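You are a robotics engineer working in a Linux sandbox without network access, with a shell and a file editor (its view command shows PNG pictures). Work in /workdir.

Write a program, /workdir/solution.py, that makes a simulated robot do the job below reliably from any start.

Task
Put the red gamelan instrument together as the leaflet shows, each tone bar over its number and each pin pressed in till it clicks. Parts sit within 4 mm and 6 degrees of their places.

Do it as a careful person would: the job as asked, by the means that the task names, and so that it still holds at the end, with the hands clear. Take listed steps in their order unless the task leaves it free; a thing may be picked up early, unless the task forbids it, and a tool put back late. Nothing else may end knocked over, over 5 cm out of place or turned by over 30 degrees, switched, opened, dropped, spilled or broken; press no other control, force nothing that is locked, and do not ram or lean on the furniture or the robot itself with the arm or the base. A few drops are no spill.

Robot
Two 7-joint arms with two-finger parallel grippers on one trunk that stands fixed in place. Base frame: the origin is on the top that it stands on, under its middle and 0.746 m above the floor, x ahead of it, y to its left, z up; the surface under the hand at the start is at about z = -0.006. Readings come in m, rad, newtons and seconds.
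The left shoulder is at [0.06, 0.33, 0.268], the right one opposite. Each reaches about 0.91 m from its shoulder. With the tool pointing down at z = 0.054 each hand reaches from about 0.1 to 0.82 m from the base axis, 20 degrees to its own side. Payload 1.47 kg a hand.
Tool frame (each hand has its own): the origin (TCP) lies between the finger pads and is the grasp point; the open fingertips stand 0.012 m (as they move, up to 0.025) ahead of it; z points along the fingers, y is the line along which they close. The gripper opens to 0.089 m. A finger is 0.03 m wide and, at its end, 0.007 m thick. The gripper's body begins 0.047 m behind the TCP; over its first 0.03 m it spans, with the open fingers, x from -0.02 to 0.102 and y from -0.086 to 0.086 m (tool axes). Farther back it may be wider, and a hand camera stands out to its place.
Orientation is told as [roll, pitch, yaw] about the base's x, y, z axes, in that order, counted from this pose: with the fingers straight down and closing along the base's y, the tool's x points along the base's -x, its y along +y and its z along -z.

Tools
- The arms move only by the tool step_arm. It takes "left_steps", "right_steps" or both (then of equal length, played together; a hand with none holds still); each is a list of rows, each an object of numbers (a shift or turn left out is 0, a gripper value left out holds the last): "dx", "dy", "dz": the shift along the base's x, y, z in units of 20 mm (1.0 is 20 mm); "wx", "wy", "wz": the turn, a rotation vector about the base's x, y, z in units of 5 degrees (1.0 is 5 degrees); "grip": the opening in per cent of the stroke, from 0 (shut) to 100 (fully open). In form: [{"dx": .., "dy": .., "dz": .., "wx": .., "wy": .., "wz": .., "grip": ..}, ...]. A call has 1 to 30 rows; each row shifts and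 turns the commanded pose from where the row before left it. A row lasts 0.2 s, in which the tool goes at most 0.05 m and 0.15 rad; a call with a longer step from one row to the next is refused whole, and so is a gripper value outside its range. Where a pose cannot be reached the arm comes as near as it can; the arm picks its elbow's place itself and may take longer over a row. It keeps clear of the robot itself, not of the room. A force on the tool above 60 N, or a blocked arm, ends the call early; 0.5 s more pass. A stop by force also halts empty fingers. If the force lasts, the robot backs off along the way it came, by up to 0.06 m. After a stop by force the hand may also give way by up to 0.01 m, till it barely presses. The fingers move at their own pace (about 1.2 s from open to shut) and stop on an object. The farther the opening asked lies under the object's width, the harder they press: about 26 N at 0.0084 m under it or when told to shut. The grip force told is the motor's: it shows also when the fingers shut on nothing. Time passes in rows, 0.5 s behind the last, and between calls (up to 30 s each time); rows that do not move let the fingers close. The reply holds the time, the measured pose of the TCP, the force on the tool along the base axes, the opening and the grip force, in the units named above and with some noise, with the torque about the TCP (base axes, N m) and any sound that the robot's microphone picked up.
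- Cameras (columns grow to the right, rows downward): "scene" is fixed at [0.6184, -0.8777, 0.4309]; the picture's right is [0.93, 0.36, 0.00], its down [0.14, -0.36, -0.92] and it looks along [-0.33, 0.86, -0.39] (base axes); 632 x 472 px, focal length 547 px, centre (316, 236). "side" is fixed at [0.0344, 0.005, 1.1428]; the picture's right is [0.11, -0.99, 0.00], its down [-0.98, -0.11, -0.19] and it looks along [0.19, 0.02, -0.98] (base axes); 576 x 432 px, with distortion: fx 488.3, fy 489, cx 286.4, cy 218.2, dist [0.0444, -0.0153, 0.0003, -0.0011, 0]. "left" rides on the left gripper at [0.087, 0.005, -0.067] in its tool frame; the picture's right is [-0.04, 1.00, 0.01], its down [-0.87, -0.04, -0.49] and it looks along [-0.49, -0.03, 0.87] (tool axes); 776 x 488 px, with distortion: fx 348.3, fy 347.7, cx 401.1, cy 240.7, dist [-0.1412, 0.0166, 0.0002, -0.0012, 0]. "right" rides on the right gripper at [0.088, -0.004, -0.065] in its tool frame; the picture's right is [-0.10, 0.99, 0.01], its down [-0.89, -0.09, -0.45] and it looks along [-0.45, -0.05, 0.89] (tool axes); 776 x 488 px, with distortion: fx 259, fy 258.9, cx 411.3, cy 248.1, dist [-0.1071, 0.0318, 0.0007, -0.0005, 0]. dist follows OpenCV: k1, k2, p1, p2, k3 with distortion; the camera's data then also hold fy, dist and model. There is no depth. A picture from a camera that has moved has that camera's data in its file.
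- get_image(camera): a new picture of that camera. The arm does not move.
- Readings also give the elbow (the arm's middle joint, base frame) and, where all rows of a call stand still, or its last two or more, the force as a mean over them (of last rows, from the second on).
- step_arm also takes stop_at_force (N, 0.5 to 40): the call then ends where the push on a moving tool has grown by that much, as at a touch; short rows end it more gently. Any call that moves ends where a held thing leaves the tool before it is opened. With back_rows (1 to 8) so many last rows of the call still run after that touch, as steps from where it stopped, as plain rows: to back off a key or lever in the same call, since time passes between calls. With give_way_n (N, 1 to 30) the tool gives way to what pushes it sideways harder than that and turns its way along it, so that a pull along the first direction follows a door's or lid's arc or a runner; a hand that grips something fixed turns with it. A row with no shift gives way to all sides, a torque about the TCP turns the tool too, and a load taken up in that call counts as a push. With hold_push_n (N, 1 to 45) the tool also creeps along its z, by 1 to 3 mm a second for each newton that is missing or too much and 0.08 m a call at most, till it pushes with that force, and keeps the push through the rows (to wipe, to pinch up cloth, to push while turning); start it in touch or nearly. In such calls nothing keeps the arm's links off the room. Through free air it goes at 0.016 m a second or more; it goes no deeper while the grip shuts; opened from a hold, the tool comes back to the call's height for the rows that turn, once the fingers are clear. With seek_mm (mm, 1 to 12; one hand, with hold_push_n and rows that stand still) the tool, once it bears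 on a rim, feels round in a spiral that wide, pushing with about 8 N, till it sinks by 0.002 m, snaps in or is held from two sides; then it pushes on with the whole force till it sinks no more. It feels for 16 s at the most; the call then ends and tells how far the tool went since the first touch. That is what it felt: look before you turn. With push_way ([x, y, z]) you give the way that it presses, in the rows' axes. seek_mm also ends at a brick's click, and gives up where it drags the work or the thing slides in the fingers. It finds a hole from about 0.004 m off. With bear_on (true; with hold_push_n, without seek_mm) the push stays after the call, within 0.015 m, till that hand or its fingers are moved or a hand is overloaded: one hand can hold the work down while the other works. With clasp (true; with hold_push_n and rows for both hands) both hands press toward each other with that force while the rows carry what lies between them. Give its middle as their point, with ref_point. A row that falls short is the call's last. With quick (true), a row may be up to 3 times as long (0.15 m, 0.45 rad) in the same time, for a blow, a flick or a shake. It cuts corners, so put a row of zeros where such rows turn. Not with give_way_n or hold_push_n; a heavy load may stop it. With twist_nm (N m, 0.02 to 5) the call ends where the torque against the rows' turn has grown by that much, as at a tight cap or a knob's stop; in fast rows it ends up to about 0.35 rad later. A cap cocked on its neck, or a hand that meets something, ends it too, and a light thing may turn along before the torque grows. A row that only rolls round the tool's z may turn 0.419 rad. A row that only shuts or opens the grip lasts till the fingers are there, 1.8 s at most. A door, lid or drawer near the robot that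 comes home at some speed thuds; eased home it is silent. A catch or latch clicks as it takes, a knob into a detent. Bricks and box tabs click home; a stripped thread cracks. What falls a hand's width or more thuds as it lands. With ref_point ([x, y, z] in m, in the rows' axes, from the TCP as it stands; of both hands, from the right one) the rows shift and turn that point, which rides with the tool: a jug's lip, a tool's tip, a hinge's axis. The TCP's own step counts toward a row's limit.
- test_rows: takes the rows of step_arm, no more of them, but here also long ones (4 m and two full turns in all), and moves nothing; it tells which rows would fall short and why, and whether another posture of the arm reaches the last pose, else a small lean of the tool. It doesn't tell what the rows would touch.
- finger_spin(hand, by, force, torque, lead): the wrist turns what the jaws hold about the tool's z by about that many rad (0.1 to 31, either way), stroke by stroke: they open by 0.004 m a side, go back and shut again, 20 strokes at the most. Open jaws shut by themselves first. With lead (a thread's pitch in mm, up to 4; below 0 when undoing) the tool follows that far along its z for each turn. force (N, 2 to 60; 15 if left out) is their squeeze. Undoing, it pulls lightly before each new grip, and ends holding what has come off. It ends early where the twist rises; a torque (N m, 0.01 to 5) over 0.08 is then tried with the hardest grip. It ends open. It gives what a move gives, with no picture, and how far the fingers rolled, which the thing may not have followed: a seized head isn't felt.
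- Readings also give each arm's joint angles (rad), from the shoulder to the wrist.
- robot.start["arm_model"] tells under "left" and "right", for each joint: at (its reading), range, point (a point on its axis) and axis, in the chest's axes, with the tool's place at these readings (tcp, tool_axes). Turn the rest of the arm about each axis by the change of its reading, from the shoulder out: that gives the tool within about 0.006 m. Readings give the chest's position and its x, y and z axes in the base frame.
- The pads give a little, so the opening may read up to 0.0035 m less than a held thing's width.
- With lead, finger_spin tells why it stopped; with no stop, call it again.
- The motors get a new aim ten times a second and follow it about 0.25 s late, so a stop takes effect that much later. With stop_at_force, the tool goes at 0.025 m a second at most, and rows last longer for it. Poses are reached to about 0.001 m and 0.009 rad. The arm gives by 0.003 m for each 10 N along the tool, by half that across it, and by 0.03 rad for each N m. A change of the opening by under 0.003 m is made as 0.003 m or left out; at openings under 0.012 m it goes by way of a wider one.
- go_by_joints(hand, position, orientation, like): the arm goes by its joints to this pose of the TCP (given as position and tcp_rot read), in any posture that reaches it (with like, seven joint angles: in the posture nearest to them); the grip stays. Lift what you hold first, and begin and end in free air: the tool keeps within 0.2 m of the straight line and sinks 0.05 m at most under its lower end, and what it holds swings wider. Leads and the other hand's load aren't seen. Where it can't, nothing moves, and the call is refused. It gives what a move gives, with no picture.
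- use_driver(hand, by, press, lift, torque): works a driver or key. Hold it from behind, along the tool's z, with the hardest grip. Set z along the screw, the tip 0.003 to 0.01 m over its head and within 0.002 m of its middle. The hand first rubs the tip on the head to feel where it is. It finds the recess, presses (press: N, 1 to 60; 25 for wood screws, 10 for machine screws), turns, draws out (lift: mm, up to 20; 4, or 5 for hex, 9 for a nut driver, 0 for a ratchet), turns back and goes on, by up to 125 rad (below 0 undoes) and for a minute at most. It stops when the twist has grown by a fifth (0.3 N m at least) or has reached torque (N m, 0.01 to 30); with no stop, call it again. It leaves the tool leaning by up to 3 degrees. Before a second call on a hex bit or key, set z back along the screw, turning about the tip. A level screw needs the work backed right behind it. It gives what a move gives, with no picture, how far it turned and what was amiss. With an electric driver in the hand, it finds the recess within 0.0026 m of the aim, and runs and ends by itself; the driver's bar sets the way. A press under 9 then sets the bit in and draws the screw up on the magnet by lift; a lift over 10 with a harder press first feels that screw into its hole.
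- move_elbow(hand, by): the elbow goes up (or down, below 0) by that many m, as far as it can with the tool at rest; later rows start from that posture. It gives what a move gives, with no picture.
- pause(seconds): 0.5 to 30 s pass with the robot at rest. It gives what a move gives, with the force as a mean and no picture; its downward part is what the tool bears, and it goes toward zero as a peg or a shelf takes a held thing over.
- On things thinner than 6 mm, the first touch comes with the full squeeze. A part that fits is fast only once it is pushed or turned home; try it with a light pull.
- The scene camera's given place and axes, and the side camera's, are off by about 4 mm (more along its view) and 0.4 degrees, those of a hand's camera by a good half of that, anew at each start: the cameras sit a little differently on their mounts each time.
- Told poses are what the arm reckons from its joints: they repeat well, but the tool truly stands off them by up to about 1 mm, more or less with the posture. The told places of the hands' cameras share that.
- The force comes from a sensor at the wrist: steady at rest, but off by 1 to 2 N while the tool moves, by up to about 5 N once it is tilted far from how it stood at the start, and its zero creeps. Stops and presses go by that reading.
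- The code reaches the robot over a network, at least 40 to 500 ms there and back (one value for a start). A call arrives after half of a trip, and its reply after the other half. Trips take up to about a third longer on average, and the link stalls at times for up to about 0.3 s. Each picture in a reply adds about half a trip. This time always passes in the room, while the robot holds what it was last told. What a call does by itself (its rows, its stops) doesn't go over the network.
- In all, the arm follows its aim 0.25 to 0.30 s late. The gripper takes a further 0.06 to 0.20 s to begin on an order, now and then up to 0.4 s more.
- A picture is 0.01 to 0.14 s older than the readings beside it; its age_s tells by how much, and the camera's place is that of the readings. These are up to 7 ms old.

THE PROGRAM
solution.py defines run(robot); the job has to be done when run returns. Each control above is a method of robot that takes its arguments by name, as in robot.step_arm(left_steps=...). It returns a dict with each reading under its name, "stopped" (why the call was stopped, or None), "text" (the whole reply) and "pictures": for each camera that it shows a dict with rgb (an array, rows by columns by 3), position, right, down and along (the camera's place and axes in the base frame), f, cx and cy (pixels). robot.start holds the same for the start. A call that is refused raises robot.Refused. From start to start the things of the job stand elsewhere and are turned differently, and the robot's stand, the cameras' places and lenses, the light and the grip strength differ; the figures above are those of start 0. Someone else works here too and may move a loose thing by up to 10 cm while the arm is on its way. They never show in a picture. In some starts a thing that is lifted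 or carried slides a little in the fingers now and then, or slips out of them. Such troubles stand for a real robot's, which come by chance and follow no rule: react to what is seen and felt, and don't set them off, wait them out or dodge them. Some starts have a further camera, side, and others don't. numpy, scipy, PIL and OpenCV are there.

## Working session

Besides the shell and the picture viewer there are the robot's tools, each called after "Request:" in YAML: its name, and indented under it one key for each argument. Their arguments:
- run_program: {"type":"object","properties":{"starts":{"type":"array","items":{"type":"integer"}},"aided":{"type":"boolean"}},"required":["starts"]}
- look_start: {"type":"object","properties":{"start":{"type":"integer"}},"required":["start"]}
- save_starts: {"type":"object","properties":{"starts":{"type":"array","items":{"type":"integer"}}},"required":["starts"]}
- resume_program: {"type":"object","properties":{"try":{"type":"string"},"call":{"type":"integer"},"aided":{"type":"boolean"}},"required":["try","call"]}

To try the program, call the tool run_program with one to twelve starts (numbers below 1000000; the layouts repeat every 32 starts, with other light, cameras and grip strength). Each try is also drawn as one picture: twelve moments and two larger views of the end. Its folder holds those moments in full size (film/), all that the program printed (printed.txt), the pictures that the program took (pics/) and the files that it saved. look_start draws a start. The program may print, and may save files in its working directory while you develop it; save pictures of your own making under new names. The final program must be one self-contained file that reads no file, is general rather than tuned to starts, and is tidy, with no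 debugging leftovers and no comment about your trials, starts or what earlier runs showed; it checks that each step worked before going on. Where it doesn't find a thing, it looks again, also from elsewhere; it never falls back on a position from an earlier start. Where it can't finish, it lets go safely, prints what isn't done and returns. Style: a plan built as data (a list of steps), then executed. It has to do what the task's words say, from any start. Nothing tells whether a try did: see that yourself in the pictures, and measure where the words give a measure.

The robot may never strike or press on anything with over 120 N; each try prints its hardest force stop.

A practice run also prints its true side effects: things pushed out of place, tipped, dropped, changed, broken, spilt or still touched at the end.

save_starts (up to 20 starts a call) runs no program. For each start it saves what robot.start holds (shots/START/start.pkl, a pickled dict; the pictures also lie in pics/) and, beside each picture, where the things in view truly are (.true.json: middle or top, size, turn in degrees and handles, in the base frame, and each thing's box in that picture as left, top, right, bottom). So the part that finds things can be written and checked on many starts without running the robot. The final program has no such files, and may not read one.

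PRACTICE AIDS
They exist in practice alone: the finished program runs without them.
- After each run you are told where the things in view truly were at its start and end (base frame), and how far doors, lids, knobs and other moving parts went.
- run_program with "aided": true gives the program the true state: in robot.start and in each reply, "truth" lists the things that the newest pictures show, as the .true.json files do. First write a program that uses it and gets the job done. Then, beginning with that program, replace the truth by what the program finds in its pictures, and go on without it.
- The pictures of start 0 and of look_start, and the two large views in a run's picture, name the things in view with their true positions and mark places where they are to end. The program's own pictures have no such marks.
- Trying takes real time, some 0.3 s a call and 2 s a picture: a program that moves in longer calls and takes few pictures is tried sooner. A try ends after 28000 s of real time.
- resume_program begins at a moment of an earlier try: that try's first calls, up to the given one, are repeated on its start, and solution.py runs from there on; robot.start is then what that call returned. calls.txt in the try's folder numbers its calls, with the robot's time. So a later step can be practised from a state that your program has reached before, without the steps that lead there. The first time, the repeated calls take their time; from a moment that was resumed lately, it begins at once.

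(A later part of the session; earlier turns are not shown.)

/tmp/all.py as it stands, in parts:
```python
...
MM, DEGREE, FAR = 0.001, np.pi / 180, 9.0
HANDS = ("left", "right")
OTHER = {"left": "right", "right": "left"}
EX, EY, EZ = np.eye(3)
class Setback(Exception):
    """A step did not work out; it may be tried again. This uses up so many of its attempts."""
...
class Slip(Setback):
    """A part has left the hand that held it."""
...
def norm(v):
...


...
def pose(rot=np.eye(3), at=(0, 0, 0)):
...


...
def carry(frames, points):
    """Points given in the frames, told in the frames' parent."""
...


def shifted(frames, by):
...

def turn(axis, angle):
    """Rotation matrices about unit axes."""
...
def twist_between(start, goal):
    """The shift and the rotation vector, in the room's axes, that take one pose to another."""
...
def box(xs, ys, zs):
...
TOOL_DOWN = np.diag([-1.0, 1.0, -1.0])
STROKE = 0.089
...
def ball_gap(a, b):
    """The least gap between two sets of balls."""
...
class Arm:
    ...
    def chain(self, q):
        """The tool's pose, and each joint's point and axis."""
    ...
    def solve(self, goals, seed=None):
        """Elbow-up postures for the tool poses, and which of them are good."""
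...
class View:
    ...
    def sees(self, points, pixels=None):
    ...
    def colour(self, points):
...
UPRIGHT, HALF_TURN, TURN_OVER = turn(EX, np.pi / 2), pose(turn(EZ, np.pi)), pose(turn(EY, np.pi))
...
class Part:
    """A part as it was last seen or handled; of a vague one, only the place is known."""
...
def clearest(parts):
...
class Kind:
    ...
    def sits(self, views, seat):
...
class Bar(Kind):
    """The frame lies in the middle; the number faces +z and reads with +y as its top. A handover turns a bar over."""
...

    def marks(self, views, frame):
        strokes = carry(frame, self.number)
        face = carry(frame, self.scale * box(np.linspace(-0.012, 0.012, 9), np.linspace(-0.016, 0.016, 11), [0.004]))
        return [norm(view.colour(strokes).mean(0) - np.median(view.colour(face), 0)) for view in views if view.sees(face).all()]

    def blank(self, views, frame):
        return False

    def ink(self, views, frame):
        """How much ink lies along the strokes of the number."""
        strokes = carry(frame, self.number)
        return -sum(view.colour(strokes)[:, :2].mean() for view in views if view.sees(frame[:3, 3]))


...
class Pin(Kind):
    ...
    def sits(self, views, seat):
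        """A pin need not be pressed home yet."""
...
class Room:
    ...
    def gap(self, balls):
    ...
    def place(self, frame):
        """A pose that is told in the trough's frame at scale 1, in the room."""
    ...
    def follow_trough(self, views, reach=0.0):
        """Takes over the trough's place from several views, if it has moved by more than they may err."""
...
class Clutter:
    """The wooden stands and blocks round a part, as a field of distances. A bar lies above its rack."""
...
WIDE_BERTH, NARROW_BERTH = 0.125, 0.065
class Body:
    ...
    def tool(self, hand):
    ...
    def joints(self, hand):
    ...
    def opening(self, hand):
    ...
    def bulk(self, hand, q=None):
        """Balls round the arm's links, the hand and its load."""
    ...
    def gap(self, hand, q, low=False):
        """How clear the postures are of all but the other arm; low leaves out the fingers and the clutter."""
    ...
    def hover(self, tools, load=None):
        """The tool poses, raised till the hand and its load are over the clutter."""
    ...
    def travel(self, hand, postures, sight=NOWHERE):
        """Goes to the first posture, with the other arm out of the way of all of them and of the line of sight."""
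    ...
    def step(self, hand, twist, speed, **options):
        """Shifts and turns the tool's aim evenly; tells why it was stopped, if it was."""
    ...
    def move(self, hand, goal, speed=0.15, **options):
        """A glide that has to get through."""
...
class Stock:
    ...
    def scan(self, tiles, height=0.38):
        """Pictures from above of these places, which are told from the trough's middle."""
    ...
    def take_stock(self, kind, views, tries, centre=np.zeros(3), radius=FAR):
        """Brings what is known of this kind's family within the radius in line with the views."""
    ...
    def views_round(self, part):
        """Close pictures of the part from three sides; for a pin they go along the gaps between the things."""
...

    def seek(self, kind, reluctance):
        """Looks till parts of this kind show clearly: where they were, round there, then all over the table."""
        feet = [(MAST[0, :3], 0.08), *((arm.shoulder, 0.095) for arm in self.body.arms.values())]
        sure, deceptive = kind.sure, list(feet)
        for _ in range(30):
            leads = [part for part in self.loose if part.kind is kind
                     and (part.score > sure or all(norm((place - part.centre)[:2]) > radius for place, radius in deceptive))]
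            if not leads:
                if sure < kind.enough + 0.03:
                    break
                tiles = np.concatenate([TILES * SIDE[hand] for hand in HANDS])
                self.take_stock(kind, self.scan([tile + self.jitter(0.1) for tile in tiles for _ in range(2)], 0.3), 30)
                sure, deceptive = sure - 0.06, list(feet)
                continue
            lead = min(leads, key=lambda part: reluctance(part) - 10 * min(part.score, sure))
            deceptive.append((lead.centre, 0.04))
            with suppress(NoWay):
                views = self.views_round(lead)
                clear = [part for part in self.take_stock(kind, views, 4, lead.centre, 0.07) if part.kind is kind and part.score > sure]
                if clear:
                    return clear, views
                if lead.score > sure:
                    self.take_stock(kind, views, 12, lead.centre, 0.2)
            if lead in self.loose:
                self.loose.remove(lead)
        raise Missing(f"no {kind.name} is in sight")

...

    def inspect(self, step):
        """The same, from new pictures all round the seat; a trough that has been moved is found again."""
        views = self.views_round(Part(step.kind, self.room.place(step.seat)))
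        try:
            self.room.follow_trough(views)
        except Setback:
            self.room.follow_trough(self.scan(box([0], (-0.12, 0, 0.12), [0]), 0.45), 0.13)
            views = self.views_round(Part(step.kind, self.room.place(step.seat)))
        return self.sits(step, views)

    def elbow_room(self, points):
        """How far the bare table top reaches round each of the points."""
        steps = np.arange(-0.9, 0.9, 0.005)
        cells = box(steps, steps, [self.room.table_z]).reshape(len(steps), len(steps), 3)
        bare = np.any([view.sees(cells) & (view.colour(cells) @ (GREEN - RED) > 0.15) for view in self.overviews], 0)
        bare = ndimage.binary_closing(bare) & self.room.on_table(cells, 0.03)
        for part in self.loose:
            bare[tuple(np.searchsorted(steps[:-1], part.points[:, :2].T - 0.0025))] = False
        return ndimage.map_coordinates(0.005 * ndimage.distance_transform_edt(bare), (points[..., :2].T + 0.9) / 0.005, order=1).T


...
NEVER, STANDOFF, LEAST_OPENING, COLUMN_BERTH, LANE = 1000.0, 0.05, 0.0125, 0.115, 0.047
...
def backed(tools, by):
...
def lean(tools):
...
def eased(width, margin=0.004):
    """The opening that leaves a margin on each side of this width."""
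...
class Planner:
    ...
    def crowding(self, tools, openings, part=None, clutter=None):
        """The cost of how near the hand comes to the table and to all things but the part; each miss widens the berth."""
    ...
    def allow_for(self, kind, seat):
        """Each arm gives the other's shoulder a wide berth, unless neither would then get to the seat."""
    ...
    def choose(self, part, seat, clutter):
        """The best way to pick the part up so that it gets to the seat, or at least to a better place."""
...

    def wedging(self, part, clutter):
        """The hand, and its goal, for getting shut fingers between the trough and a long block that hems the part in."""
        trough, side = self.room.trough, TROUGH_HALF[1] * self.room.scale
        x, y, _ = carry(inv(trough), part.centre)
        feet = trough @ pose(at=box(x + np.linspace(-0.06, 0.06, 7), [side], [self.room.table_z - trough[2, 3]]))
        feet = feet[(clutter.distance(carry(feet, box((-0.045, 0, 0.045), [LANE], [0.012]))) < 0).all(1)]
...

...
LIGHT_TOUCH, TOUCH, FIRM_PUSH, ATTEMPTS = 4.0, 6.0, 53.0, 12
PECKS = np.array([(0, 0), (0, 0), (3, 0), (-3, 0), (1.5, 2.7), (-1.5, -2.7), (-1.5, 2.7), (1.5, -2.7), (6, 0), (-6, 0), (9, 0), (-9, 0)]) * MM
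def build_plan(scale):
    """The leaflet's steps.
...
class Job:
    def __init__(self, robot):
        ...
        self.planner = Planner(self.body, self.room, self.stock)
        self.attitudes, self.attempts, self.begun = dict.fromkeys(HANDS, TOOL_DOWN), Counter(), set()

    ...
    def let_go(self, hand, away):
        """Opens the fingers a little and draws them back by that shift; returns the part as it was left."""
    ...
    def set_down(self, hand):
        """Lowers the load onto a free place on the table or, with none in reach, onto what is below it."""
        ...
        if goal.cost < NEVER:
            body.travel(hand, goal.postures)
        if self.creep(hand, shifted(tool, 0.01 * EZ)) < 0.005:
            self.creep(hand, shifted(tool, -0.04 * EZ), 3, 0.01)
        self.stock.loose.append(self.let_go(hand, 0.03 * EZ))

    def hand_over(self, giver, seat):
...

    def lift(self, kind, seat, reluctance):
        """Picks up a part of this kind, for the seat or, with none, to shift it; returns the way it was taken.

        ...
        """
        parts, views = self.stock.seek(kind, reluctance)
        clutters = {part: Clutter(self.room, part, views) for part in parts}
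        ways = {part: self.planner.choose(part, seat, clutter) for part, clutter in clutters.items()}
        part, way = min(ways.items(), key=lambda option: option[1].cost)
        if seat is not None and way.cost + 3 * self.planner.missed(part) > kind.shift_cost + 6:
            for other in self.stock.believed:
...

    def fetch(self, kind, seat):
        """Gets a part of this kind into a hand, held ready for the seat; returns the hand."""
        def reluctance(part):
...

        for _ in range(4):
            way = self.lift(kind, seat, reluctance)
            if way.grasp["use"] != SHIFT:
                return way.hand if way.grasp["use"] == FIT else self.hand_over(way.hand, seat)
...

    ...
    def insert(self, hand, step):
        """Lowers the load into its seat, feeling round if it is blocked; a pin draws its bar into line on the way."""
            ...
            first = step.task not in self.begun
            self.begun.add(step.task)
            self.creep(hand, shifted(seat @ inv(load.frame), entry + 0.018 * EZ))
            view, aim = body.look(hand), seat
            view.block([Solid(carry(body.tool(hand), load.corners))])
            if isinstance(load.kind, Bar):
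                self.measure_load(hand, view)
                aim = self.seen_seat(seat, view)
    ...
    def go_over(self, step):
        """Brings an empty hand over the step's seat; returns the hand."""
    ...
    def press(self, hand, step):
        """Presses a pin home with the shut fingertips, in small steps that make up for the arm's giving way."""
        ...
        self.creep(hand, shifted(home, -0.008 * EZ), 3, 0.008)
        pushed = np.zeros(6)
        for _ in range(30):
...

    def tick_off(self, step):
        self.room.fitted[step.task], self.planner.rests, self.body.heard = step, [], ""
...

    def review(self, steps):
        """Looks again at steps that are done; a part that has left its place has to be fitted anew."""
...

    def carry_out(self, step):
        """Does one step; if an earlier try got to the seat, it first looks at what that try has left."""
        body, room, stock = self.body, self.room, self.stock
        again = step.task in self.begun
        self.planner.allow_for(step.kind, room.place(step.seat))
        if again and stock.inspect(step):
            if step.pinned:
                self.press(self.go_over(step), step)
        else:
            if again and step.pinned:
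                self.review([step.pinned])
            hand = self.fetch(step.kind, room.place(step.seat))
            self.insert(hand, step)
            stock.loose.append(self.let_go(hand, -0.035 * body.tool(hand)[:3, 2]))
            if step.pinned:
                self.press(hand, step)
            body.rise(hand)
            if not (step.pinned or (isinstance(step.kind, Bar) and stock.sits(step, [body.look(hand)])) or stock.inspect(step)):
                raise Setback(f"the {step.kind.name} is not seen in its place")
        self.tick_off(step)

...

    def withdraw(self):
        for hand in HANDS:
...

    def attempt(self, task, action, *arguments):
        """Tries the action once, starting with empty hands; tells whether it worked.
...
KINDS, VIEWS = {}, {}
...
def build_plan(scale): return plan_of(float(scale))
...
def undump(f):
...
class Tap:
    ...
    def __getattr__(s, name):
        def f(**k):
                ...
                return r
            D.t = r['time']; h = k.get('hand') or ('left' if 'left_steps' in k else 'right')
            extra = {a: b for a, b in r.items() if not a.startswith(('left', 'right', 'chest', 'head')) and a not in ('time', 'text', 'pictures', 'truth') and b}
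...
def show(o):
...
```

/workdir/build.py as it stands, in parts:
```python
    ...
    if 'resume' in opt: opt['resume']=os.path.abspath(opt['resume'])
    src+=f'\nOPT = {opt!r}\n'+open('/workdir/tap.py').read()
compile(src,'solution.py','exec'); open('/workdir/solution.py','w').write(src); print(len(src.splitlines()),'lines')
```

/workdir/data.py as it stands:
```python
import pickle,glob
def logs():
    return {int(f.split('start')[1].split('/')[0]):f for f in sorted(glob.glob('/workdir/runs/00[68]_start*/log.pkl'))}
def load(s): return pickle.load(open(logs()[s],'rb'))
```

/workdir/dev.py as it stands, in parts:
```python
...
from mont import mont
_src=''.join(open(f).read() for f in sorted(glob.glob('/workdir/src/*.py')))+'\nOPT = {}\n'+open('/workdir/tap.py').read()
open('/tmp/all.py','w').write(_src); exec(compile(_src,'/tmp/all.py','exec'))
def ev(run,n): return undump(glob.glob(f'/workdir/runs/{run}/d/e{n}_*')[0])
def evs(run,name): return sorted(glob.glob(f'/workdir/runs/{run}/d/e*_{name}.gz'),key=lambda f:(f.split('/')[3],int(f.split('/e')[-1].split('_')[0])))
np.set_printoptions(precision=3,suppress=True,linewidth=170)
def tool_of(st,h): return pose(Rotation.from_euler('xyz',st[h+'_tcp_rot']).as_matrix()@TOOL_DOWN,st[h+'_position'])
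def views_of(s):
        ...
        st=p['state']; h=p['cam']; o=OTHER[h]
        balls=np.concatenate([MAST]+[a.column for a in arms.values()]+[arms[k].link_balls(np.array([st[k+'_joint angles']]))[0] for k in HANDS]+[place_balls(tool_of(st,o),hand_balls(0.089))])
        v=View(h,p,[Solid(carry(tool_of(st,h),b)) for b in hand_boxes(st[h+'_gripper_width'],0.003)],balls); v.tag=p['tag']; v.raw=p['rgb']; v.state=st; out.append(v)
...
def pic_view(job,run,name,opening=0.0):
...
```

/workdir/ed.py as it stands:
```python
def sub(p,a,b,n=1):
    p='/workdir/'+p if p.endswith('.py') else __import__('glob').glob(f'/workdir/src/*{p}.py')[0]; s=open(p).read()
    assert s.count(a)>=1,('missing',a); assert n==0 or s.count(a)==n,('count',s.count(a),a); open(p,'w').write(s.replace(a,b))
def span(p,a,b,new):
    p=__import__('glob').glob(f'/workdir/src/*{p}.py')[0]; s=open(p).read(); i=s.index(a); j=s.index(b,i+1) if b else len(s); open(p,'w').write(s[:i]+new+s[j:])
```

```bash
cd /workdir && cat > /tmp/e.py <<'E'
from ed import *
span('kinds','    def marks(','    def ink(','''    def blank(self, views, frame):
        """Whether the views show plain brass where the number would be."""
        strokes = carry(frame, self.number)
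        face = carry(frame, self.scale * box(np.linspace(-0.012, 0.012, 9), np.linspace(-0.016, 0.016, 11), [0.004]))
        contrasts = [norm(view.colour(strokes).mean(0) - np.median(view.colour(face), 0)) for view in views if view.sees(face).all()]
        return max(contrasts, default=FAR) < 0.12 * len(contrasts)

''')
# stock
sub('stock','''    def seek(self, kind, reluctance):''','''    def sight(self, kind, views, centre, radius, sure):
        """The parts of this kind that the views show clearly within the radius, and the views; None if there are none."""
        parts = [part for part in self.take_stock(kind, views, 4, centre, radius) if part.kind is kind and part.score > sure]
        return (parts, views) if parts else None

    def seek(self, kind, reluctance):''')
sub('stock','''                clear = [part for part in self.take_stock(kind, views, 4, lead.centre, 0.07) if part.kind is kind and part.score > sure]
                if clear:
                    return clear, views
''','''                if sighting := self.sight(kind, views, lead.centre, 0.07, sure):
                    return sighting
''')
span('stock','    def inspect(','    def elbow_room(','''    def inspect(self, step):
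        """New pictures from all round the seat, if they show the part in it; a trough that has been moved is found again."""
        views = self.views_round(Part(step.kind, self.room.place(step.seat)))
        try:
            self.room.follow_trough(views)
        except Setback:
            self.room.follow_trough(self.scan(box([0], (-0.12, 0, 0.12), [0]), 0.45), 0.13)
            views = self.views_round(Part(step.kind, self.room.place(step.seat)))
        return views if self.sits(step, views) else []

    def sight_in_seat(self, step, views):
        """A sighting of the part that lies loose in the step's seat."""
        self.loose.append(Part(step.kind, self.room.place(step.seat)))
        return self.sight(step.kind, views, self.loose[-1].centre, 0.03, step.kind.sure)

''')
# job
sub('job','''        self.attitudes, self.attempts, self.begun = dict.fromkeys(HANDS, TOOL_DOWN), Counter(), set()''',
'''        self.attitudes, self.attempts = dict.fromkeys(HANDS, TOOL_DOWN), Counter()
        self.begun, self.reached, self.laid = set(), set(), set()''')
sub('job','def lift(self, kind, seat, reluctance):','def lift(self, kind, seat, reluctance, sighting=None):')
sub('job','parts, views = self.stock.seek(kind, reluctance)','parts, views = sighting or self.stock.seek(kind, reluctance)')
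sub('job','''    def fetch(self, kind, seat):
        """Gets a part of this kind into a hand, held ready for the seat; returns the hand."""''','''    def fetch(self, kind, seat, sighting):
        """Gets a part of this kind, the sighted one if there is one, into a hand, held ready for the seat; returns the hand."""''')
sub('job','way = self.lift(kind, seat, reluctance)\n','way, sighting = self.lift(kind, seat, reluctance, sighting), None\n')
sub('job','''        body.travel(hand, goal.postures)
        for peck in PECKS:
            first = step.task not in self.begun
            self.begun.add(step.task)
''','''        self.begun.add(step.task)
        body.travel(hand, goal.postures)
        for peck in PECKS:
            first = step.task not in self.reached
            self.reached.add(step.task)
''')
span('job','        pushed = np.zeros(6)','    def tick_off(','''        pushed, clicked = np.zeros(6), False
        for _ in range(30):
            miss, force = twist_between(body.tool(hand), home), body.force(hand)
            followed_through, clicked = clicked, "snap" in body.heard
            if followed_through or (clicked and miss[2] > -MM) or force[2] > FIRM_PUSH or not -0.022 < miss[2] < 0.004:
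                break
            push = np.r_[0.9 * miss[:2] + 0.0003 * force[:2], -0.003 if force[2] < FIRM_PUSH - 6 else -0.0015, 0.9 * miss[3:]]
            pushed += push
            if body.step(hand, push, 0.008):
                pushed[:] = 0
        body.step(hand, np.r_[0.012 * EZ, 0, 0, 0] - pushed, 0.06)
        if abs(miss[2]) >= (0.005 if clicked else 0.0025 if force[2] > FIRM_PUSH else 0):
            raise Setback("the pin did not click home")

''')
span('job','    def carry_out(','            self.insert(hand, step)','''    def carry_out(self, step):
        """Does one step; if an earlier try set off for the seat, it first looks at what that try has left.

        A part that has fallen into its seat is taken up again and set down properly.
        """
        body, room, stock = self.body, self.room, self.stock
        self.planner.allow_for(step.kind, room.place(step.seat))
        views = stock.inspect(step) if step.task in self.begun else []
        may_stay = step.task in self.laid or "snap" in body.heard or self.attempts[step.task] > ATTEMPTS - 4
        fallen = None if may_stay or not views else stock.sight_in_seat(step, views)
        if views and not fallen:
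            if step.pinned:
                self.press(self.go_over(step), step)
        else:
            if step.pinned and step.task in self.reached and not fallen:
                self.review([step.pinned])
            self.laid.discard(step.task)
            hand = self.fetch(step.kind, room.place(step.seat), fallen)
''')
sub('job','''            stock.loose.append(self.let_go(hand, -0.035 * body.tool(hand)[:3, 2]))
''','''            self.laid.add(step.task)
            stock.loose.append(self.let_go(hand, -0.035 * body.tool(hand)[:3, 2]))
''')
E
PYTHONPATH=. python3 /tmp/e.py && cat > exp/n5.py <<'E'
from dev import *
job=ev('041_start174',30)['job']; plan=build_plan(job.room.scale); k=plan[3].kind
F=pose(turn(EZ,np.radians(174)),(0.034,0.155,0.001))
V=[pic_view(job,'040_start174',n+'_right') for n in ('173','175','177')]
job.stock.loose=[p for p in job.stock.loose if p.kind is not k]+[Part(k,F)]
parts,V=job.stock.sight(k,V,F[:3,3],0.07,k.sure); p=parts[0]; print(show(p),p.frame[2,2])
cl=Clutter(job.room,p,V); seat=job.room.place(plan[3].seat)
for b in (WIDE_BERTH,NARROW_BERTH):
    job.body.berth=b; print(show(job.planner.choose(p,seat,cl)))
    g=k.grasps[lean(p.frame@k.grasps['tool'])<0.8]; T=p.frame@g['tool']; cr=job.planner.crowding(T,eased(g['width'],0.003),p,cl); print(len(g),(cr<NEVER).sum())
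    for h in HANDS:
        S=backed(T,STANDOFF); H=job.body.hover(S)
        q,ok=job.body.arms[h].solve(H); print(h,'ik',ok.sum(),'gap',np.sort(job.body.gap(h,q)[ok])[-3:],'room',np.sort(job.room.gap(job.body.bulk(h,q))[ok])[-3:])
        q,ok=job.body.arms[h].solve(T); print(h,'ik',ok.sum(),'gap',np.sort(job.body.gap(h,q,True)[ok])[-3:],'room',np.sort(job.room.gap(job.body.bulk(h,q))[ok])[-3:])
job.body.berth=WIDE_BERTH
for xy in ((0.15,-0.1),(0.3,0.3),(0.25,-0.5),(0.5,-0.4)):
  for yaw in (0,90):
    p.frame=pose(turn(EZ,np.radians(yaw)),(*xy,0.001))@TURN_OVER; t=time.time(); print(xy,yaw,show(job.planner.choose(p,seat,cl)),round(time.time()-t,1))
E
./py exp/n5.py
```

```text
<tone bar 4 [ 33.806 155.086  -0.696] 0.93> -1.0
Way(1000.0 None )
228 44
left ik 114 gap [0.015 0.016 0.016] room [0.074 0.077 0.077]
left ik 66 gap [0.022 0.022 0.025] room [0.102 0.108 0.108]
right ik 129 gap [0.016 0.016 0.016] room [0.377 0.378 0.385]
right ik 119 gap [0.012 0.013 0.014] room [0.356 0.356 0.357]
Way(8.6 right use 2 c 0.3 w 36 o 48)
228 44
left ik 114 gap [0.015 0.016 0.016] room [0.074 0.077 0.077]
left ik 66 gap [0.022 0.022 0.025] room [0.102 0.108 0.108]
right ik 129 gap [0.019 0.019 0.019] room [0.377 0.378 0.385]
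right ik 119 gap [0.019 0.022 0.023] room [0.356 0.356 0.357]
(0.15, -0.1) 0 Way(5.3 right use 1 c 2.6 w 36 o 48) 1.4
(0.15, -0.1) 90 Way(3.8 left use 1 c 2.4 w 36 o 48) 1.2
(0.3, 0.3) 0 Way(1.6 right use 1 c 0.0 w 36 o 48) 0.7
(0.3, 0.3) 90 Way(1.4 left use 1 c 0.0 w 36 o 48) 1.3
(0.25, -0.5) 0 Way(4.0 right use 1 c 2.4 w 36 o 48) 0.7
(0.25, -0.5) 90 Way(1.4 right use 1 c 0.0 w 36 o 48) 0.7
(0.5, -0.4) 0 Way(1.5 right use 1 c 0.0 w 36 o 48) 0.7
(0.5, -0.4) 90 Way(1.4 right use 1 c 0.0 w 36 o 48) 0.6
```

```bash
cd /workdir && cat > /tmp/e.py <<'E'
from ed import *
sub('planner','''    def wedging(self, part, clutter):''','''    def easiest(self, clutters, seat):
        """Which of these parts is best picked up, and the way; the arms come closer to each other only if they must."""
        part, way = min(((part, self.choose(part, seat, clutter)) for part, clutter in clutters.items()), key=lambda option: option[1].cost)
        if way.cost < NEVER or self.body.berth == NARROW_BERTH:
            return part, way
        self.body.berth = NARROW_BERTH
        return self.easiest(clutters, seat)

    def wedging(self, part, clutter):''')
sub('job','''        ways = {part: self.planner.choose(part, seat, clutter) for part, clutter in clutters.items()}
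        part, way = min(ways.items(), key=lambda option: option[1].cost)
''','''        part, way = self.planner.easiest(clutters, seat)
''')
E
PYTHONPATH=. python3 /tmp/e.py && sed -i "s#glob.glob('/workdir/src/\*.py')#glob.glob('/workdir/'+__import__('os').environ.get('SRC','src')+'/*.py')#" dev.py && cat > exp/fuzz.py <<'E'
from dev import *
class Fake:
    class Refused(Exception): pass
    def __init__(s,b): s.b=b; s.worst=9; s.arms=9; s.moves=0
    def put(s,h,q):
        n=dict(s.b.now); T=s.b.arms[h].chain(q[None])[0][0]; n[h+'_joint angles']=q; n[h+'_position']=T[:3,3]; n[h+'_tcp_rot']=Rotation.from_matrix(T[:3,:3]@TOOL_DOWN).as_euler('xyz'); n['stopped']=None; n['heard']=''
        B=s.b.bulk(h,np.linspace(s.b.joints(h),q,30)); s.worst=min(s.worst,s.b.room.gap(B).min()); s.arms=min(s.arms,ball_gap(B,s.b.bulk(OTHER[h])).min()); s.moves+=1
        return n
    def go_by_joints(s,hand,like,**k): return s.put(hand,np.array(like))
    def step_arm(s,**k):
        h='left' if 'left_steps' in k else 'right'; rows=k[h+'_steps']
        tw_=np.sum([[r.get(a,0) for a in ('dx','dy','dz','wx','wy','wz')] for r in rows],0)*np.repeat([0.02,5*DEGREE],3); T=s.b.tool(h)
        G=pose(Rotation.from_rotvec(tw_[3:]).as_matrix()@T[:3,:3],T[:3,3]+tw_[:3]); q,_=s.b.arms[h].solve(G[None],s.b.joints(h)); return s.put(h,q[0])
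for r in sys.argv[2:]:
    VIEWS.clear(); job=undump(evs(r,'carry_out')[0])['job']; b=job.body; b.robot=Fake(b); b.look=lambda h:None; rng=np.random.default_rng(1); plan=build_plan(job.room.scale); fails=Counter(); t=time.process_time()
    parts=[p for p in job.stock.loose if p.score>p.kind.sure]
    for i in range(int(sys.argv[1])):
        st=plan[rng.integers(len(plan))]; p=parts[rng.integers(len(parts))]
        if i%3==0: p=Part(p.kind,pose(p.frame[:3,:3],(rng.uniform(0,0.2),rng.uniform(-0.5,0.45),0.01)))
        job.planner.allow_for(st.kind,job.room.place(st.seat))
        for name,f in (('look' if i%3 else 'near',lambda:job.stock.views_round(p)),('seat',lambda:job.go_over(st))):
            try: f()
            except Setback as e: fails[name]+=1
    try: job.withdraw()
    except Setback as e: fails['withdraw']+=1
    print(r,dict(fails),'wall %.3f arms %.3f moves %d cpu %.0f'%(b.robot.worst,b.robot.arms,b.robot.moves,time.process_time()-t),flush=True)
E
R="041_start174 041_start175 038_start160 038_start163 038_start165 038_start167 038_start169 038_start170 038_start171 038_start177"
(SRC=src_v1 timeout 560 ./py exp/fuzz.py 30 $R > /tmp/r1.txt 2>&1 &) ; sleep 3; timeout 560 ./py exp/fuzz.py 30 $R; echo OLD; cat /tmp/r1.txt
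```

```text
041_start174 {} wall 0.004 arms 0.015 moves 167 cpu 124
041_start175 {} wall 0.019 arms 0.022 moves 173 cpu 119
038_start160 {'seat': 1} wall 0.003 arms 0.029 moves 164 cpu 124
038_start163 {} wall 0.002 arms 0.015 moves 154 cpu 119
OLD
041_start174 {} wall -0.001 arms 0.015 moves 167 cpu 113
041_start175 {} wall 0.019 arms 0.022 moves 173 cpu 113
038_start160 {'seat': 1} wall 0.013 arms 0.016 moves 163 cpu 111
038_start163 {} wall 0.002 arms 0.015 moves 154 cpu 115
```

```bash
cd /workdir && cat > exp/n6.py <<'E'
import sys; sys.argv=sys.argv[:1]+['0']
exec(open('/workdir/exp/fuzz.py').read())
out=[]
for e in (26,27):
  for seed in range(8):
    c=ev('041_start174',e); job=c['job']; b=job.body; b.robot=Fake(b); b.look=lambda h:None
    if seed: b.random=np.random.default_rng(seed)
    st=c['args'][0]; p=clearest([p for p in job.stock.loose if p.kind is st.kind]); job.planner.allow_for(st.kind,job.room.place(st.seat))
    try: job.stock.views_round(p); ok='ok'
    except Setback as x: ok=str(x)
    out.append(f'{e}:{ok} {b.robot.worst:.3f}')
print(out)
E
(SRC=src_v1 timeout 400 ./py exp/n6.py > /tmp/r1.txt 2>&1 &) ; sleep 3; timeout 400 ./py exp/n6.py; sleep 5; echo OLD; cat /tmp/r1.txt; grep carry_out runs/041_start175/log.txt | head -3; sed -n 39,40p runs/041_start175/calls.txt; grep -c REFUSED runs/041_start175/log.txt
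```

```text
['26:ok 0.039', '26:ok 0.039', '26:ok 0.039', '26:ok 0.039', '26:ok 0.039', '26:ok 0.039', '26:ok 0.039', '26:ok 0.039', '27:ok -0.067', '27:ok -0.067', '27:ok -0.067', '27:ok -0.067', '27:ok -0.067', '27:ok -0.067', '27:ok -0.067', '27:ok -0.067']
OLD
['26:ok -0.205', '26:ok 0.039', '26:ok 0.039', '26:ok 0.039', '26:ok 0.039', '26:ok -0.047', '26:ok 0.039', '26:ok 0.039', '27:ok -0.139', '27:ok -0.138', '27:ok -0.067', '27:ok -0.067', '27:ok -0.067', '27:ok -0.067', '27:ok -0.067', '27:ok -0.067']
[39 61s] >> carry_out e5 lay tone bar 1 over its number
[63 140s] >> carry_out e12 lay tone bar 2 over its number
[78 175s] !! carry_out e12 the tone bar 2 slipped
39 61.0 s get_image
40 92.8 s go_by_joints
0
```

```bash
cd /workdir && cat > exp/inject.py <<'E'
_insert, _execute, DONE = Job.insert, Job.execute, set()
RNG = np.random.default_rng(5)
def mode(): return int(os.path.basename(os.getcwd()).split('start')[-1]) % 2
def insert(self, hand, step):
    b = self.body
    def drop(*a):
        b.__dict__.pop('look', None); self.__dict__.pop('creep', None)
        if mode(): b.move(hand, shifted(b.tool(hand), np.r_[RNG.uniform(-0.025, 0.025, 2), -0.03]))
        b.now = b.robot.step_arm(**{f'{hand}_steps': [{'grip': min(100, 100 * (b.opening(hand) + 0.01) / STROKE)}]})
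        raise Slip('injected')
    if step.task not in DONE:
        DONE.add(step.task)
        if mode(): self.creep = drop
        else: b.look = drop
    try: return _insert(self, hand, step)
    finally: b.__dict__.pop('look', None); self.__dict__.pop('creep', None)
def execute(self, plan):
    blank = Bar.blank; Bar.blank = lambda *a: True
    for step in plan[:1]:
        self.attempt('flip', lambda: self.set_down(self.fetch(step.kind, self.room.place(step.seat), None)))
    Bar.blank = blank
    _execute(self, plan)
Job.insert, Job.execute = insert, execute
E
python3 - <<'E'
s=open('/workdir/build.py').read()
if 'patch' not in s:
    s=s.replace("+open('/workdir/tap.py').read()","+open('/workdir/tap.py').read()+(open(opt['patch']).read() if 'patch' in opt else '')")
    open('/workdir/build.py','w').write(s)
E
python3 build.py until=1700 patch=exp/inject.py only=2,3,9,10,14,16
```

```text
2305 lines
```

Request:
run_program:
  starts: [160,165,170,171]

```text
start 160: the program ran to its end; ended at 1152 s after 552 calls; force stops 0; side effects: none; picture: runs/042_start160/film.png
truly, at the start (base frame, m): saron trough middle [0.297, 0.015, 0.035], turned -89.0 degrees; tone bar middle [0.277, -0.403, 0.019], turned 180.0 degrees; tone bar middle [0.152, 0.414, 0.017], turned 179.0 degrees; tone bar middle [0.334, -0.412, 0.019], turned 1.0 degrees; tone bar middle [0.304, 0.417, 0.017], turned 0.0 degrees; tone bar middle [0.233, 0.411, 0.017], turned -12.0 degrees; tone bar middle [0.375, 0.445, 0.017], turned -3.0 degrees; tone bar middle [0.21, -0.392, 0.019], turned 176.0 degrees; end scroll middle [0.518, 0.298, 0.015], turned -15.0 degrees; end scroll middle [0.474, -0.193, 0.051], turned 112.0 degrees; wooden mallet middle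 [0.437, -0.363, 0.024], turned -108.0 degrees; bar pin middle [0.544, 0.375, 0.002], turned -125.0 degrees; bar pin middle [0.168, 0.026, 0.002], turned -90.0 degrees; bar pin middle [0.498, 0.433, 0.002], turned 137.0 degrees; bar pin middle [0.5, -0.058, 0.002], turned -115.0 degrees; bar pin middle [0.41, 0.048, 0.002], turned -169.0 degrees
truly, at the end (base frame, m): saron trough middle [0.297, 0.015, 0.035], turned -89.0 degrees; tone bar middle [0.277, -0.404, 0.019], turned -176.0 degrees; tone bar middle [0.152, 0.414, 0.016], turned 179.0 degrees; tone bar middle [0.323, 0.076, 0.061], turned 91.0 degrees; tone bar middle [0.323, 0.015, 0.061], turned -91.0 degrees; tone bar middle [0.233, 0.411, 0.017], turned -12.0 degrees; tone bar middle [0.375, 0.445, 0.017], turned -3.0 degrees; tone bar middle [0.21, -0.392, 0.019], turned 176.0 degrees; end scroll middle [0.518, 0.298, 0.015], turned -15.0 degrees; end scroll middle [0.32, 0.265, 0.08], turned 91.0 degrees; wooden mallet middle [0.209, 0.021, 0.031], turned -89.0 degrees; bar pin middle [0.103, -0.08, 0.002], turned -86.0 degrees; bar pin middle [0.168, 0.026, 0.002], turned -90.0 degrees; bar pin middle [0.278, 0.014, 0.057], turned 141.0 degrees; bar pin middle [0.5, -0.058, 0.002], turned -115.0 degrees; bar pin middle [0.41, 0.048, 0.002], turned -169.0 degrees
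Trying to lay tone bar 3 over its number: the tone bar 3 slipped
Trying to lay tone bar 3 over its number: injected
Trying to lay tone bar 4 over its number: injected
Trying to press in the pin of tone bar 3: injected
Trying to press in the pin of tone bar 4: injected
Trying to press in the pin of tone bar 4: the pin does not go in
Trying to fit the left scroll: injected
Trying to lay the mallet in its cradles: injected
The instrument is complete.
real 1974 cpu 236 sim 1151 calls 552 MB 326

start 165: the program ran to its end; ended at 1432 s after 700 calls; force stops 0; side effects: saron scroll2 was dropped, not set down; picture: runs/042_start165/film.png
truly, at the start (base frame, m): saron trough middle [0.306, 0.183, 0.037], turned -96.0 degrees; tone bar middle [0.155, -0.166, 0.023], turned 152.0 degrees; tone bar middle [0.374, 0.555, 0.023], turned -174.0 degrees; tone bar middle [0.244, -0.207, 0.023], turned -14.0 degrees; tone bar middle [0.223, 0.553, 0.023], turned -177.0 degrees; tone bar middle [0.305, 0.542, 0.023], turned -11.0 degrees; tone bar middle [0.111, -0.131, 0.023], turned 150.0 degrees; tone bar middle [0.442, 0.549, 0.023], turned -174.0 degrees; end scroll middle [0.588, 0.495, 0.018], turned 179.0 degrees; end scroll middle [0.149, 0.078, 0.018], turned -163.0 degrees; wooden mallet middle [0.351, -0.203, 0.027], turned -75.0 degrees; bar pin middle [0.439, 0.225, 0.006], turned 167.0 degrees; bar pin middle [0.511, 0.026, 0.006], turned -61.0 degrees; bar pin middle [0.543, 0.274, 0.006], turned -86.0 degrees; bar pin middle [0.464, 0.018, 0.006], turned 7.0 degrees; bar pin middle [0.446, 0.276, 0.006], turned 59.0 degrees
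truly, at the end (base frame, m): saron trough middle [0.306, 0.183, 0.037], turned -96.0 degrees; tone bar middle [0.155, -0.166, 0.023], turned 152.0 degrees; tone bar middle [0.377, 0.556, 0.023], turned -169.0 degrees; tone bar middle [0.337, 0.237, 0.06], turned -96.0 degrees; tone bar middle [0.331, 0.18, 0.06], turned -96.0 degrees; tone bar middle [0.303, 0.542, 0.023], turned -15.0 degrees; tone bar middle [0.111, -0.131, 0.023], turned 150.0 degrees; tone bar middle [0.442, 0.549, 0.023], turned -174.0 degrees; end scroll middle [0.353, 0.411, 0.078], turned 85.0 degrees; end scroll middle [0.333, 0.483, 0.027], turned 161.0 degrees; wooden mallet middle [0.226, 0.197, 0.033], turned -95.0 degrees; bar pin middle [0.439, 0.225, 0.006], turned 167.0 degrees; bar pin middle [0.29, 0.242, 0.057], turned 79.0 degrees; bar pin middle [0.27, 0.145, 0.06], turned -49.0 degrees; bar pin middle [0.288, 0.184, 0.057], turned -97.0 degrees; bar pin middle [0.446, 0.276, 0.006], turned 59.0 degrees
Trying to lay tone bar 3 over its number: injected
Trying to lay tone bar 4 over its number: injected
Trying to press in the pin of tone bar 3: injected
Trying to press in the pin of tone bar 3: the fingers did not get hold of the pin
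Trying to press in the pin of tone bar 4: injected
Trying to fit the left scroll: injected
Trying to lay the mallet in its cradles: injected
The instrument is complete.
real 2365 cpu 324 sim 1432 calls 700 MB 338

start 170: the program ran to its end; ended at 1212 s after 661 calls; force stops 0; side effects: none; picture: runs/042_start170/film.png
truly, at the start (base frame, m): saron trough middle [0.313, 0.007, 0.039], turned -83.0 degrees; tone bar middle [0.332, 0.391, 0.022], turned -158.0 degrees; tone bar middle [0.19, 0.363, 0.022], turned -176.0 degrees; tone bar middle [0.379, -0.369, 0.021], turned -176.0 degrees; tone bar middle [0.317, -0.375, 0.021], turned -168.0 degrees; tone bar middle [0.268, 0.378, 0.022], turned 16.0 degrees; tone bar middle [0.254, -0.397, 0.021], turned 11.0 degrees; tone bar middle [0.414, 0.421, 0.022], turned 24.0 degrees; end scroll middle [0.558, 0.318, 0.019], turned 174.0 degrees; end scroll middle [0.501, -0.199, 0.054], turned 101.0 degrees; wooden mallet middle [0.462, -0.471, 0.011], turned 3.0 degrees; bar pin middle [0.512, -0.033, 0.021], turned 170.0 degrees; bar pin middle [0.116, 0.003, 0.006], turned -88.0 degrees; bar pin middle [0.539, -0.06, 0.006], turned 80.0 degrees; bar pin middle [0.557, -0.105, 0.006], turned -165.0 degrees; bar pin middle [0.549, 0.063, 0.006], turned 154.0 degrees
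truly, at the end (base frame, m): saron trough middle [0.313, 0.007, 0.039], turned -83.0 degrees; tone bar middle [0.332, 0.391, 0.022], turned -158.0 degrees; tone bar middle [0.19, 0.363, 0.022], turned -176.0 degrees; tone bar middle [0.332, 0.072, 0.064], turned 97.0 degrees; tone bar middle [0.339, 0.01, 0.064], turned -82.0 degrees; tone bar middle [0.268, 0.378, 0.022], turned 16.0 degrees; tone bar middle [0.254, -0.397, 0.021], turned 11.0 degrees; tone bar middle [0.414, 0.421, 0.022], turned 24.0 degrees; end scroll middle [0.558, 0.318, 0.019], turned 174.0 degrees; end scroll middle [0.31, 0.255, 0.083], turned 97.0 degrees; wooden mallet middle [0.225, 0.005, 0.035], turned -83.0 degrees; bar pin middle [0.512, -0.033, 0.021], turned 170.0 degrees; bar pin middle [0.116, 0.003, 0.006], turned -88.0 degrees; bar pin middle [0.12, -0.178, 0.006], turned 104.0 degrees; bar pin middle [0.294, 0.005, 0.062], turned 59.0 degrees; bar pin middle [0.15, -0.109, 0.006], turned 130.0 degrees
Trying to lay tone bar 3 over its number: injected
Trying to lay tone bar 4 over its number: injected
Trying to press in the pin of tone bar 3: injected
Trying to press in the pin of tone bar 3: the pin does not go in
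Trying to press in the pin of tone bar 4: injected
Trying to press in the pin of tone bar 4: the pin does not go in
Trying to fit the left scroll: injected
Trying to lay the mallet in its cradles: injected
The instrument is complete.
real 2169 cpu 275 sim 1212 calls 661 MB 330

start 171: the program ran to its end; ended at 1575 s after 822 calls; force stops 0; side effects: none; picture: runs/042_start171/film.png
truly, at the start (base frame, m): saron trough middle [0.333, 0.17, 0.032], turned -94.0 degrees; tone bar middle [0.292, -0.179, 0.018], turned -172.0 degrees; tone bar middle [0.222, 0.539, 0.018], turned 167.0 degrees; tone bar middle [0.351, 0.544, 0.018], turned 5.0 degrees; tone bar middle [0.427, 0.518, 0.018], turned 3.0 degrees; tone bar middle [0.295, 0.538, 0.018], turned 5.0 degrees; tone bar middle [0.362, -0.201, 0.018], turned -4.0 degrees; tone bar middle [0.23, -0.194, 0.018], turned 177.0 degrees; end scroll middle [0.551, 0.596, 0.013], turned 173.0 degrees; end scroll middle [0.63, -0.09, 0.013], turned -62.0 degrees; wooden mallet middle [0.449, -0.215, 0.022], turned -74.0 degrees; bar pin middle [0.187, 0.29, 0.001], turned -176.0 degrees; bar pin middle [0.539, 0.438, 0.001], turned -166.0 degrees; bar pin middle [0.453, 0.073, 0.001], turned -119.0 degrees; bar pin middle [0.505, 0.289, 0.001], turned 75.0 degrees; bar pin middle [0.551, 0.07, 0.001], turned -62.0 degrees
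truly, at the end (base frame, m): saron trough middle [0.333, 0.17, 0.032], turned -94.0 degrees; tone bar middle [0.292, -0.179, 0.018], turned -172.0 degrees; tone bar middle [0.222, 0.54, 0.018], turned 168.0 degrees; tone bar middle [0.362, 0.225, 0.055], turned -94.0 degrees; tone bar middle [0.357, 0.168, 0.055], turned -94.0 degrees; tone bar middle [0.295, 0.539, 0.018], turned 5.0 degrees; tone bar middle [0.362, -0.201, 0.018], turned -4.0 degrees; tone bar middle [0.23, -0.194, 0.018], turned 177.0 degrees; end scroll middle [0.373, 0.397, 0.073], turned 86.0 degrees; end scroll middle [0.423, 0.46, 0.017], turned 99.0 degrees; wooden mallet middle [0.072, 0.26, 0.006], turned -178.0 degrees; bar pin middle [0.169, 0.311, 0.001], turned 87.0 degrees; bar pin middle [0.316, 0.228, 0.052], turned -100.0 degrees; bar pin middle [0.453, 0.073, 0.001], turned -119.0 degrees; bar pin middle [0.505, 0.289, 0.001], turned 75.0 degrees; bar pin middle [0.356, 0.134, 0.047], turned 79.0 degrees
Trying to lay tone bar 3 over its number: injected
Trying to lay tone bar 4 over its number: injected
Trying to press in the pin of tone bar 3: injected
Trying to press in the pin of tone bar 4: injected
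Trying to fit the left scroll: injected
Trying to lay the mallet in its cradles: injected
Trying to lay the mallet in its cradles: the mallet slipped
Trying to lay the mallet in its cradles: the fingers did not get hold of the mallet
Trying to lay the mallet in its cradles: the fingers cannot get at the mallet
Trying to lay the mallet in its cradles: the fingers cannot get at the mallet
Trying to lay the mallet in its cradles: the fingers cannot get at the mallet
Trying to lay the mallet in its cradles: the fingers cannot get at the mallet
Trying to lay the mallet in its cradles: the fingers cannot get at the mallet
Trying to lay the mallet in its cradles: the fingers cannot get at the mallet
Trying to lay the mallet in its cradles: the fingers cannot get at the mallet
Trying to lay the mallet in its cradles: the fingers cannot get at the mallet
Trying to lay the mallet in its cradles: the fingers cannot get at the mallet
Not done: lay the mallet in its cradles; check the finished instrument
real 2601 cpu 404 sim 1575 calls 822 MB 340
```

```bash
cd /workdir && f(){ grep -v '   \. ' runs/$1/log.txt | sed 's/  */ /g; s/\[ /[/g' | awk -v a="$2" '$0~a{p=1} p' | grep -v "trough_drift\|follow_trough" | head -$3 | cut -c1-190; }; f 042_start170 "!! insert.*injected.*XX|pin of tone bar 3" 42
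```

```text
[138 285s] >> carry_out e27 press in the pin of tone bar 3
[144 294s] take_stock e28 pin 0.07 -> <pin [667. -330.9 5.3] 0.92> (1.9s)
[144 294s] choose e29 <pin [667. -330.9 5.3] 0.92> -> Way(1.3 right use 1 c 0.0 w 5 o 17) (1.0s)
[144 294s] >> pick_up e30 <pin [667. -330.9 5.3] 0.92> Way(1.3 right use 1 c 0.0 w 5 o 17)
[153 316s] >> hand_over e31 right
[161 331s] >> insert e32 left press in the pin of tone bar 3
[168 344s] !! insert e32 injected
[168 344s] !! carry_out e27 injected
[170 347s] >> carry_out e33 press in the pin of tone bar 3
[177 355s] sits e34 press in the pin of tone bar 3 -> False (0.1s)
[183 362s] seen_near -> [-0.9 0.5 0.1 0. -0. -0.7] (0.2s)
[183 362s] sits e35 lay tone bar 3 over its number -> True (0.2s)
[191 376s] take_stock e36 pin 0.07 -> <pin [282.5 70.9 76.5] 0.42> (1.8s)
[191 376s] take_stock e37 pin 0.2 -> <pin [126.2 18.1 29.9] 0.83> <pin [282.5 70.9 76.4] 0.46> (3.5s)
[200 396s] take_stock e38 pin 0.07 -> <pin [557.1 -105.4 5.3] 0.92> <pin [538.8 -60.3 5.3] 0.90> (3.3s)
[200 396s] choose e39 <pin [557.1 -105.4 5.3] 0.92> -> Way(2.1 left use 1 c 0.0 w 5 o 12) (1.6s)
[200 396s] choose e40 <pin [538.8 -60.3 5.3] 0.90> -> Way(1.5 left use 1 c 0.0 w 5 o 17) (2.1s)
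[200 396s] >> pick_up e41 <pin [538.8 -60.3 5.3] 0.90> Way(1.5 left use 1 c 0.0 w 5 o 17)
[209 421s] >> hand_over e42 left
[217 436s] >> insert e43 right press in the pin of tone bar 3
[223 448s] seen_near -> [-1.3 -0.6 -0. -0. -0. -1.1] (0.1s)
[228 454s] seen_near -> [-1.2 -0.7 -0. -0. -0. -1. ] (0.1s)
[233 460s] seen_near -> [-1.2 -0.7 -0. -0. -0. -1. ] (0.1s)
[238 466s] seen_near -> [-1.2 -0.7 -0. -0. -0. -1. ] (0.1s)
[244 474s] seen_near -> [-1.3 -0.5 -0. -0. -0. -1. ] (0.1s)
[250 482s] seen_near -> [-1.3 -0.6 -0. -0. -0. -1. ] (0.1s)
[256 490s] seen_near -> [-1.3 -0.5 -0. -0. -0. -1. ] (0.1s)
[262 498s] seen_near -> [-1.4 -0.7 -0. -0. -0. -1.1] (0.1s)
[268 506s] seen_near -> [-1.4 -0.3 -0. -0. -0. -1.1] (0.1s)
[274 514s] seen_near -> [-1.7 -0.2 -0. -0. -0. -1.1] (0.1s)
[281 524s] seen_near -> [-1.7 -0.8 -0. -0. -0. -1.1] (0.1s)
[290 536s] seen_near -> [-2.3 0.7 0. -0. -0. -0.7] (0.1s)
[295 545s] !! insert e43 the pin does not go in
[295 545s] !! carry_out e33 the pin does not go in
[296 546s] >> set_down e44 right
[303 565s] >> carry_out e45 press in the pin of tone bar 3
[310 574s] sits e46 press in the pin of tone bar 3 -> True (0.1s)
[310 574s] take_stock e47 pin 0.03 -> <pin [279.5 66.9 67.9] 0.69> (1.4s)
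[310 574s] choose e48 <pin [279.5 66.9 67.9] 0.69> -> Way(1.6 right use 0 c 0.0 w 16 o 28) (2.1s)
[310 574s] >> pick_up e49 <pin [279.5 66.9 67.9] 0.69> Way(1.6 right use 0 c 0.0 w 16 o 28)
[318 591s] >> insert e50 right press in the pin of tone bar 3
[321 596s] seen_near -> [-1.5 -0.3 -0.1 -0. -0. 0.4] (0.1s)
```

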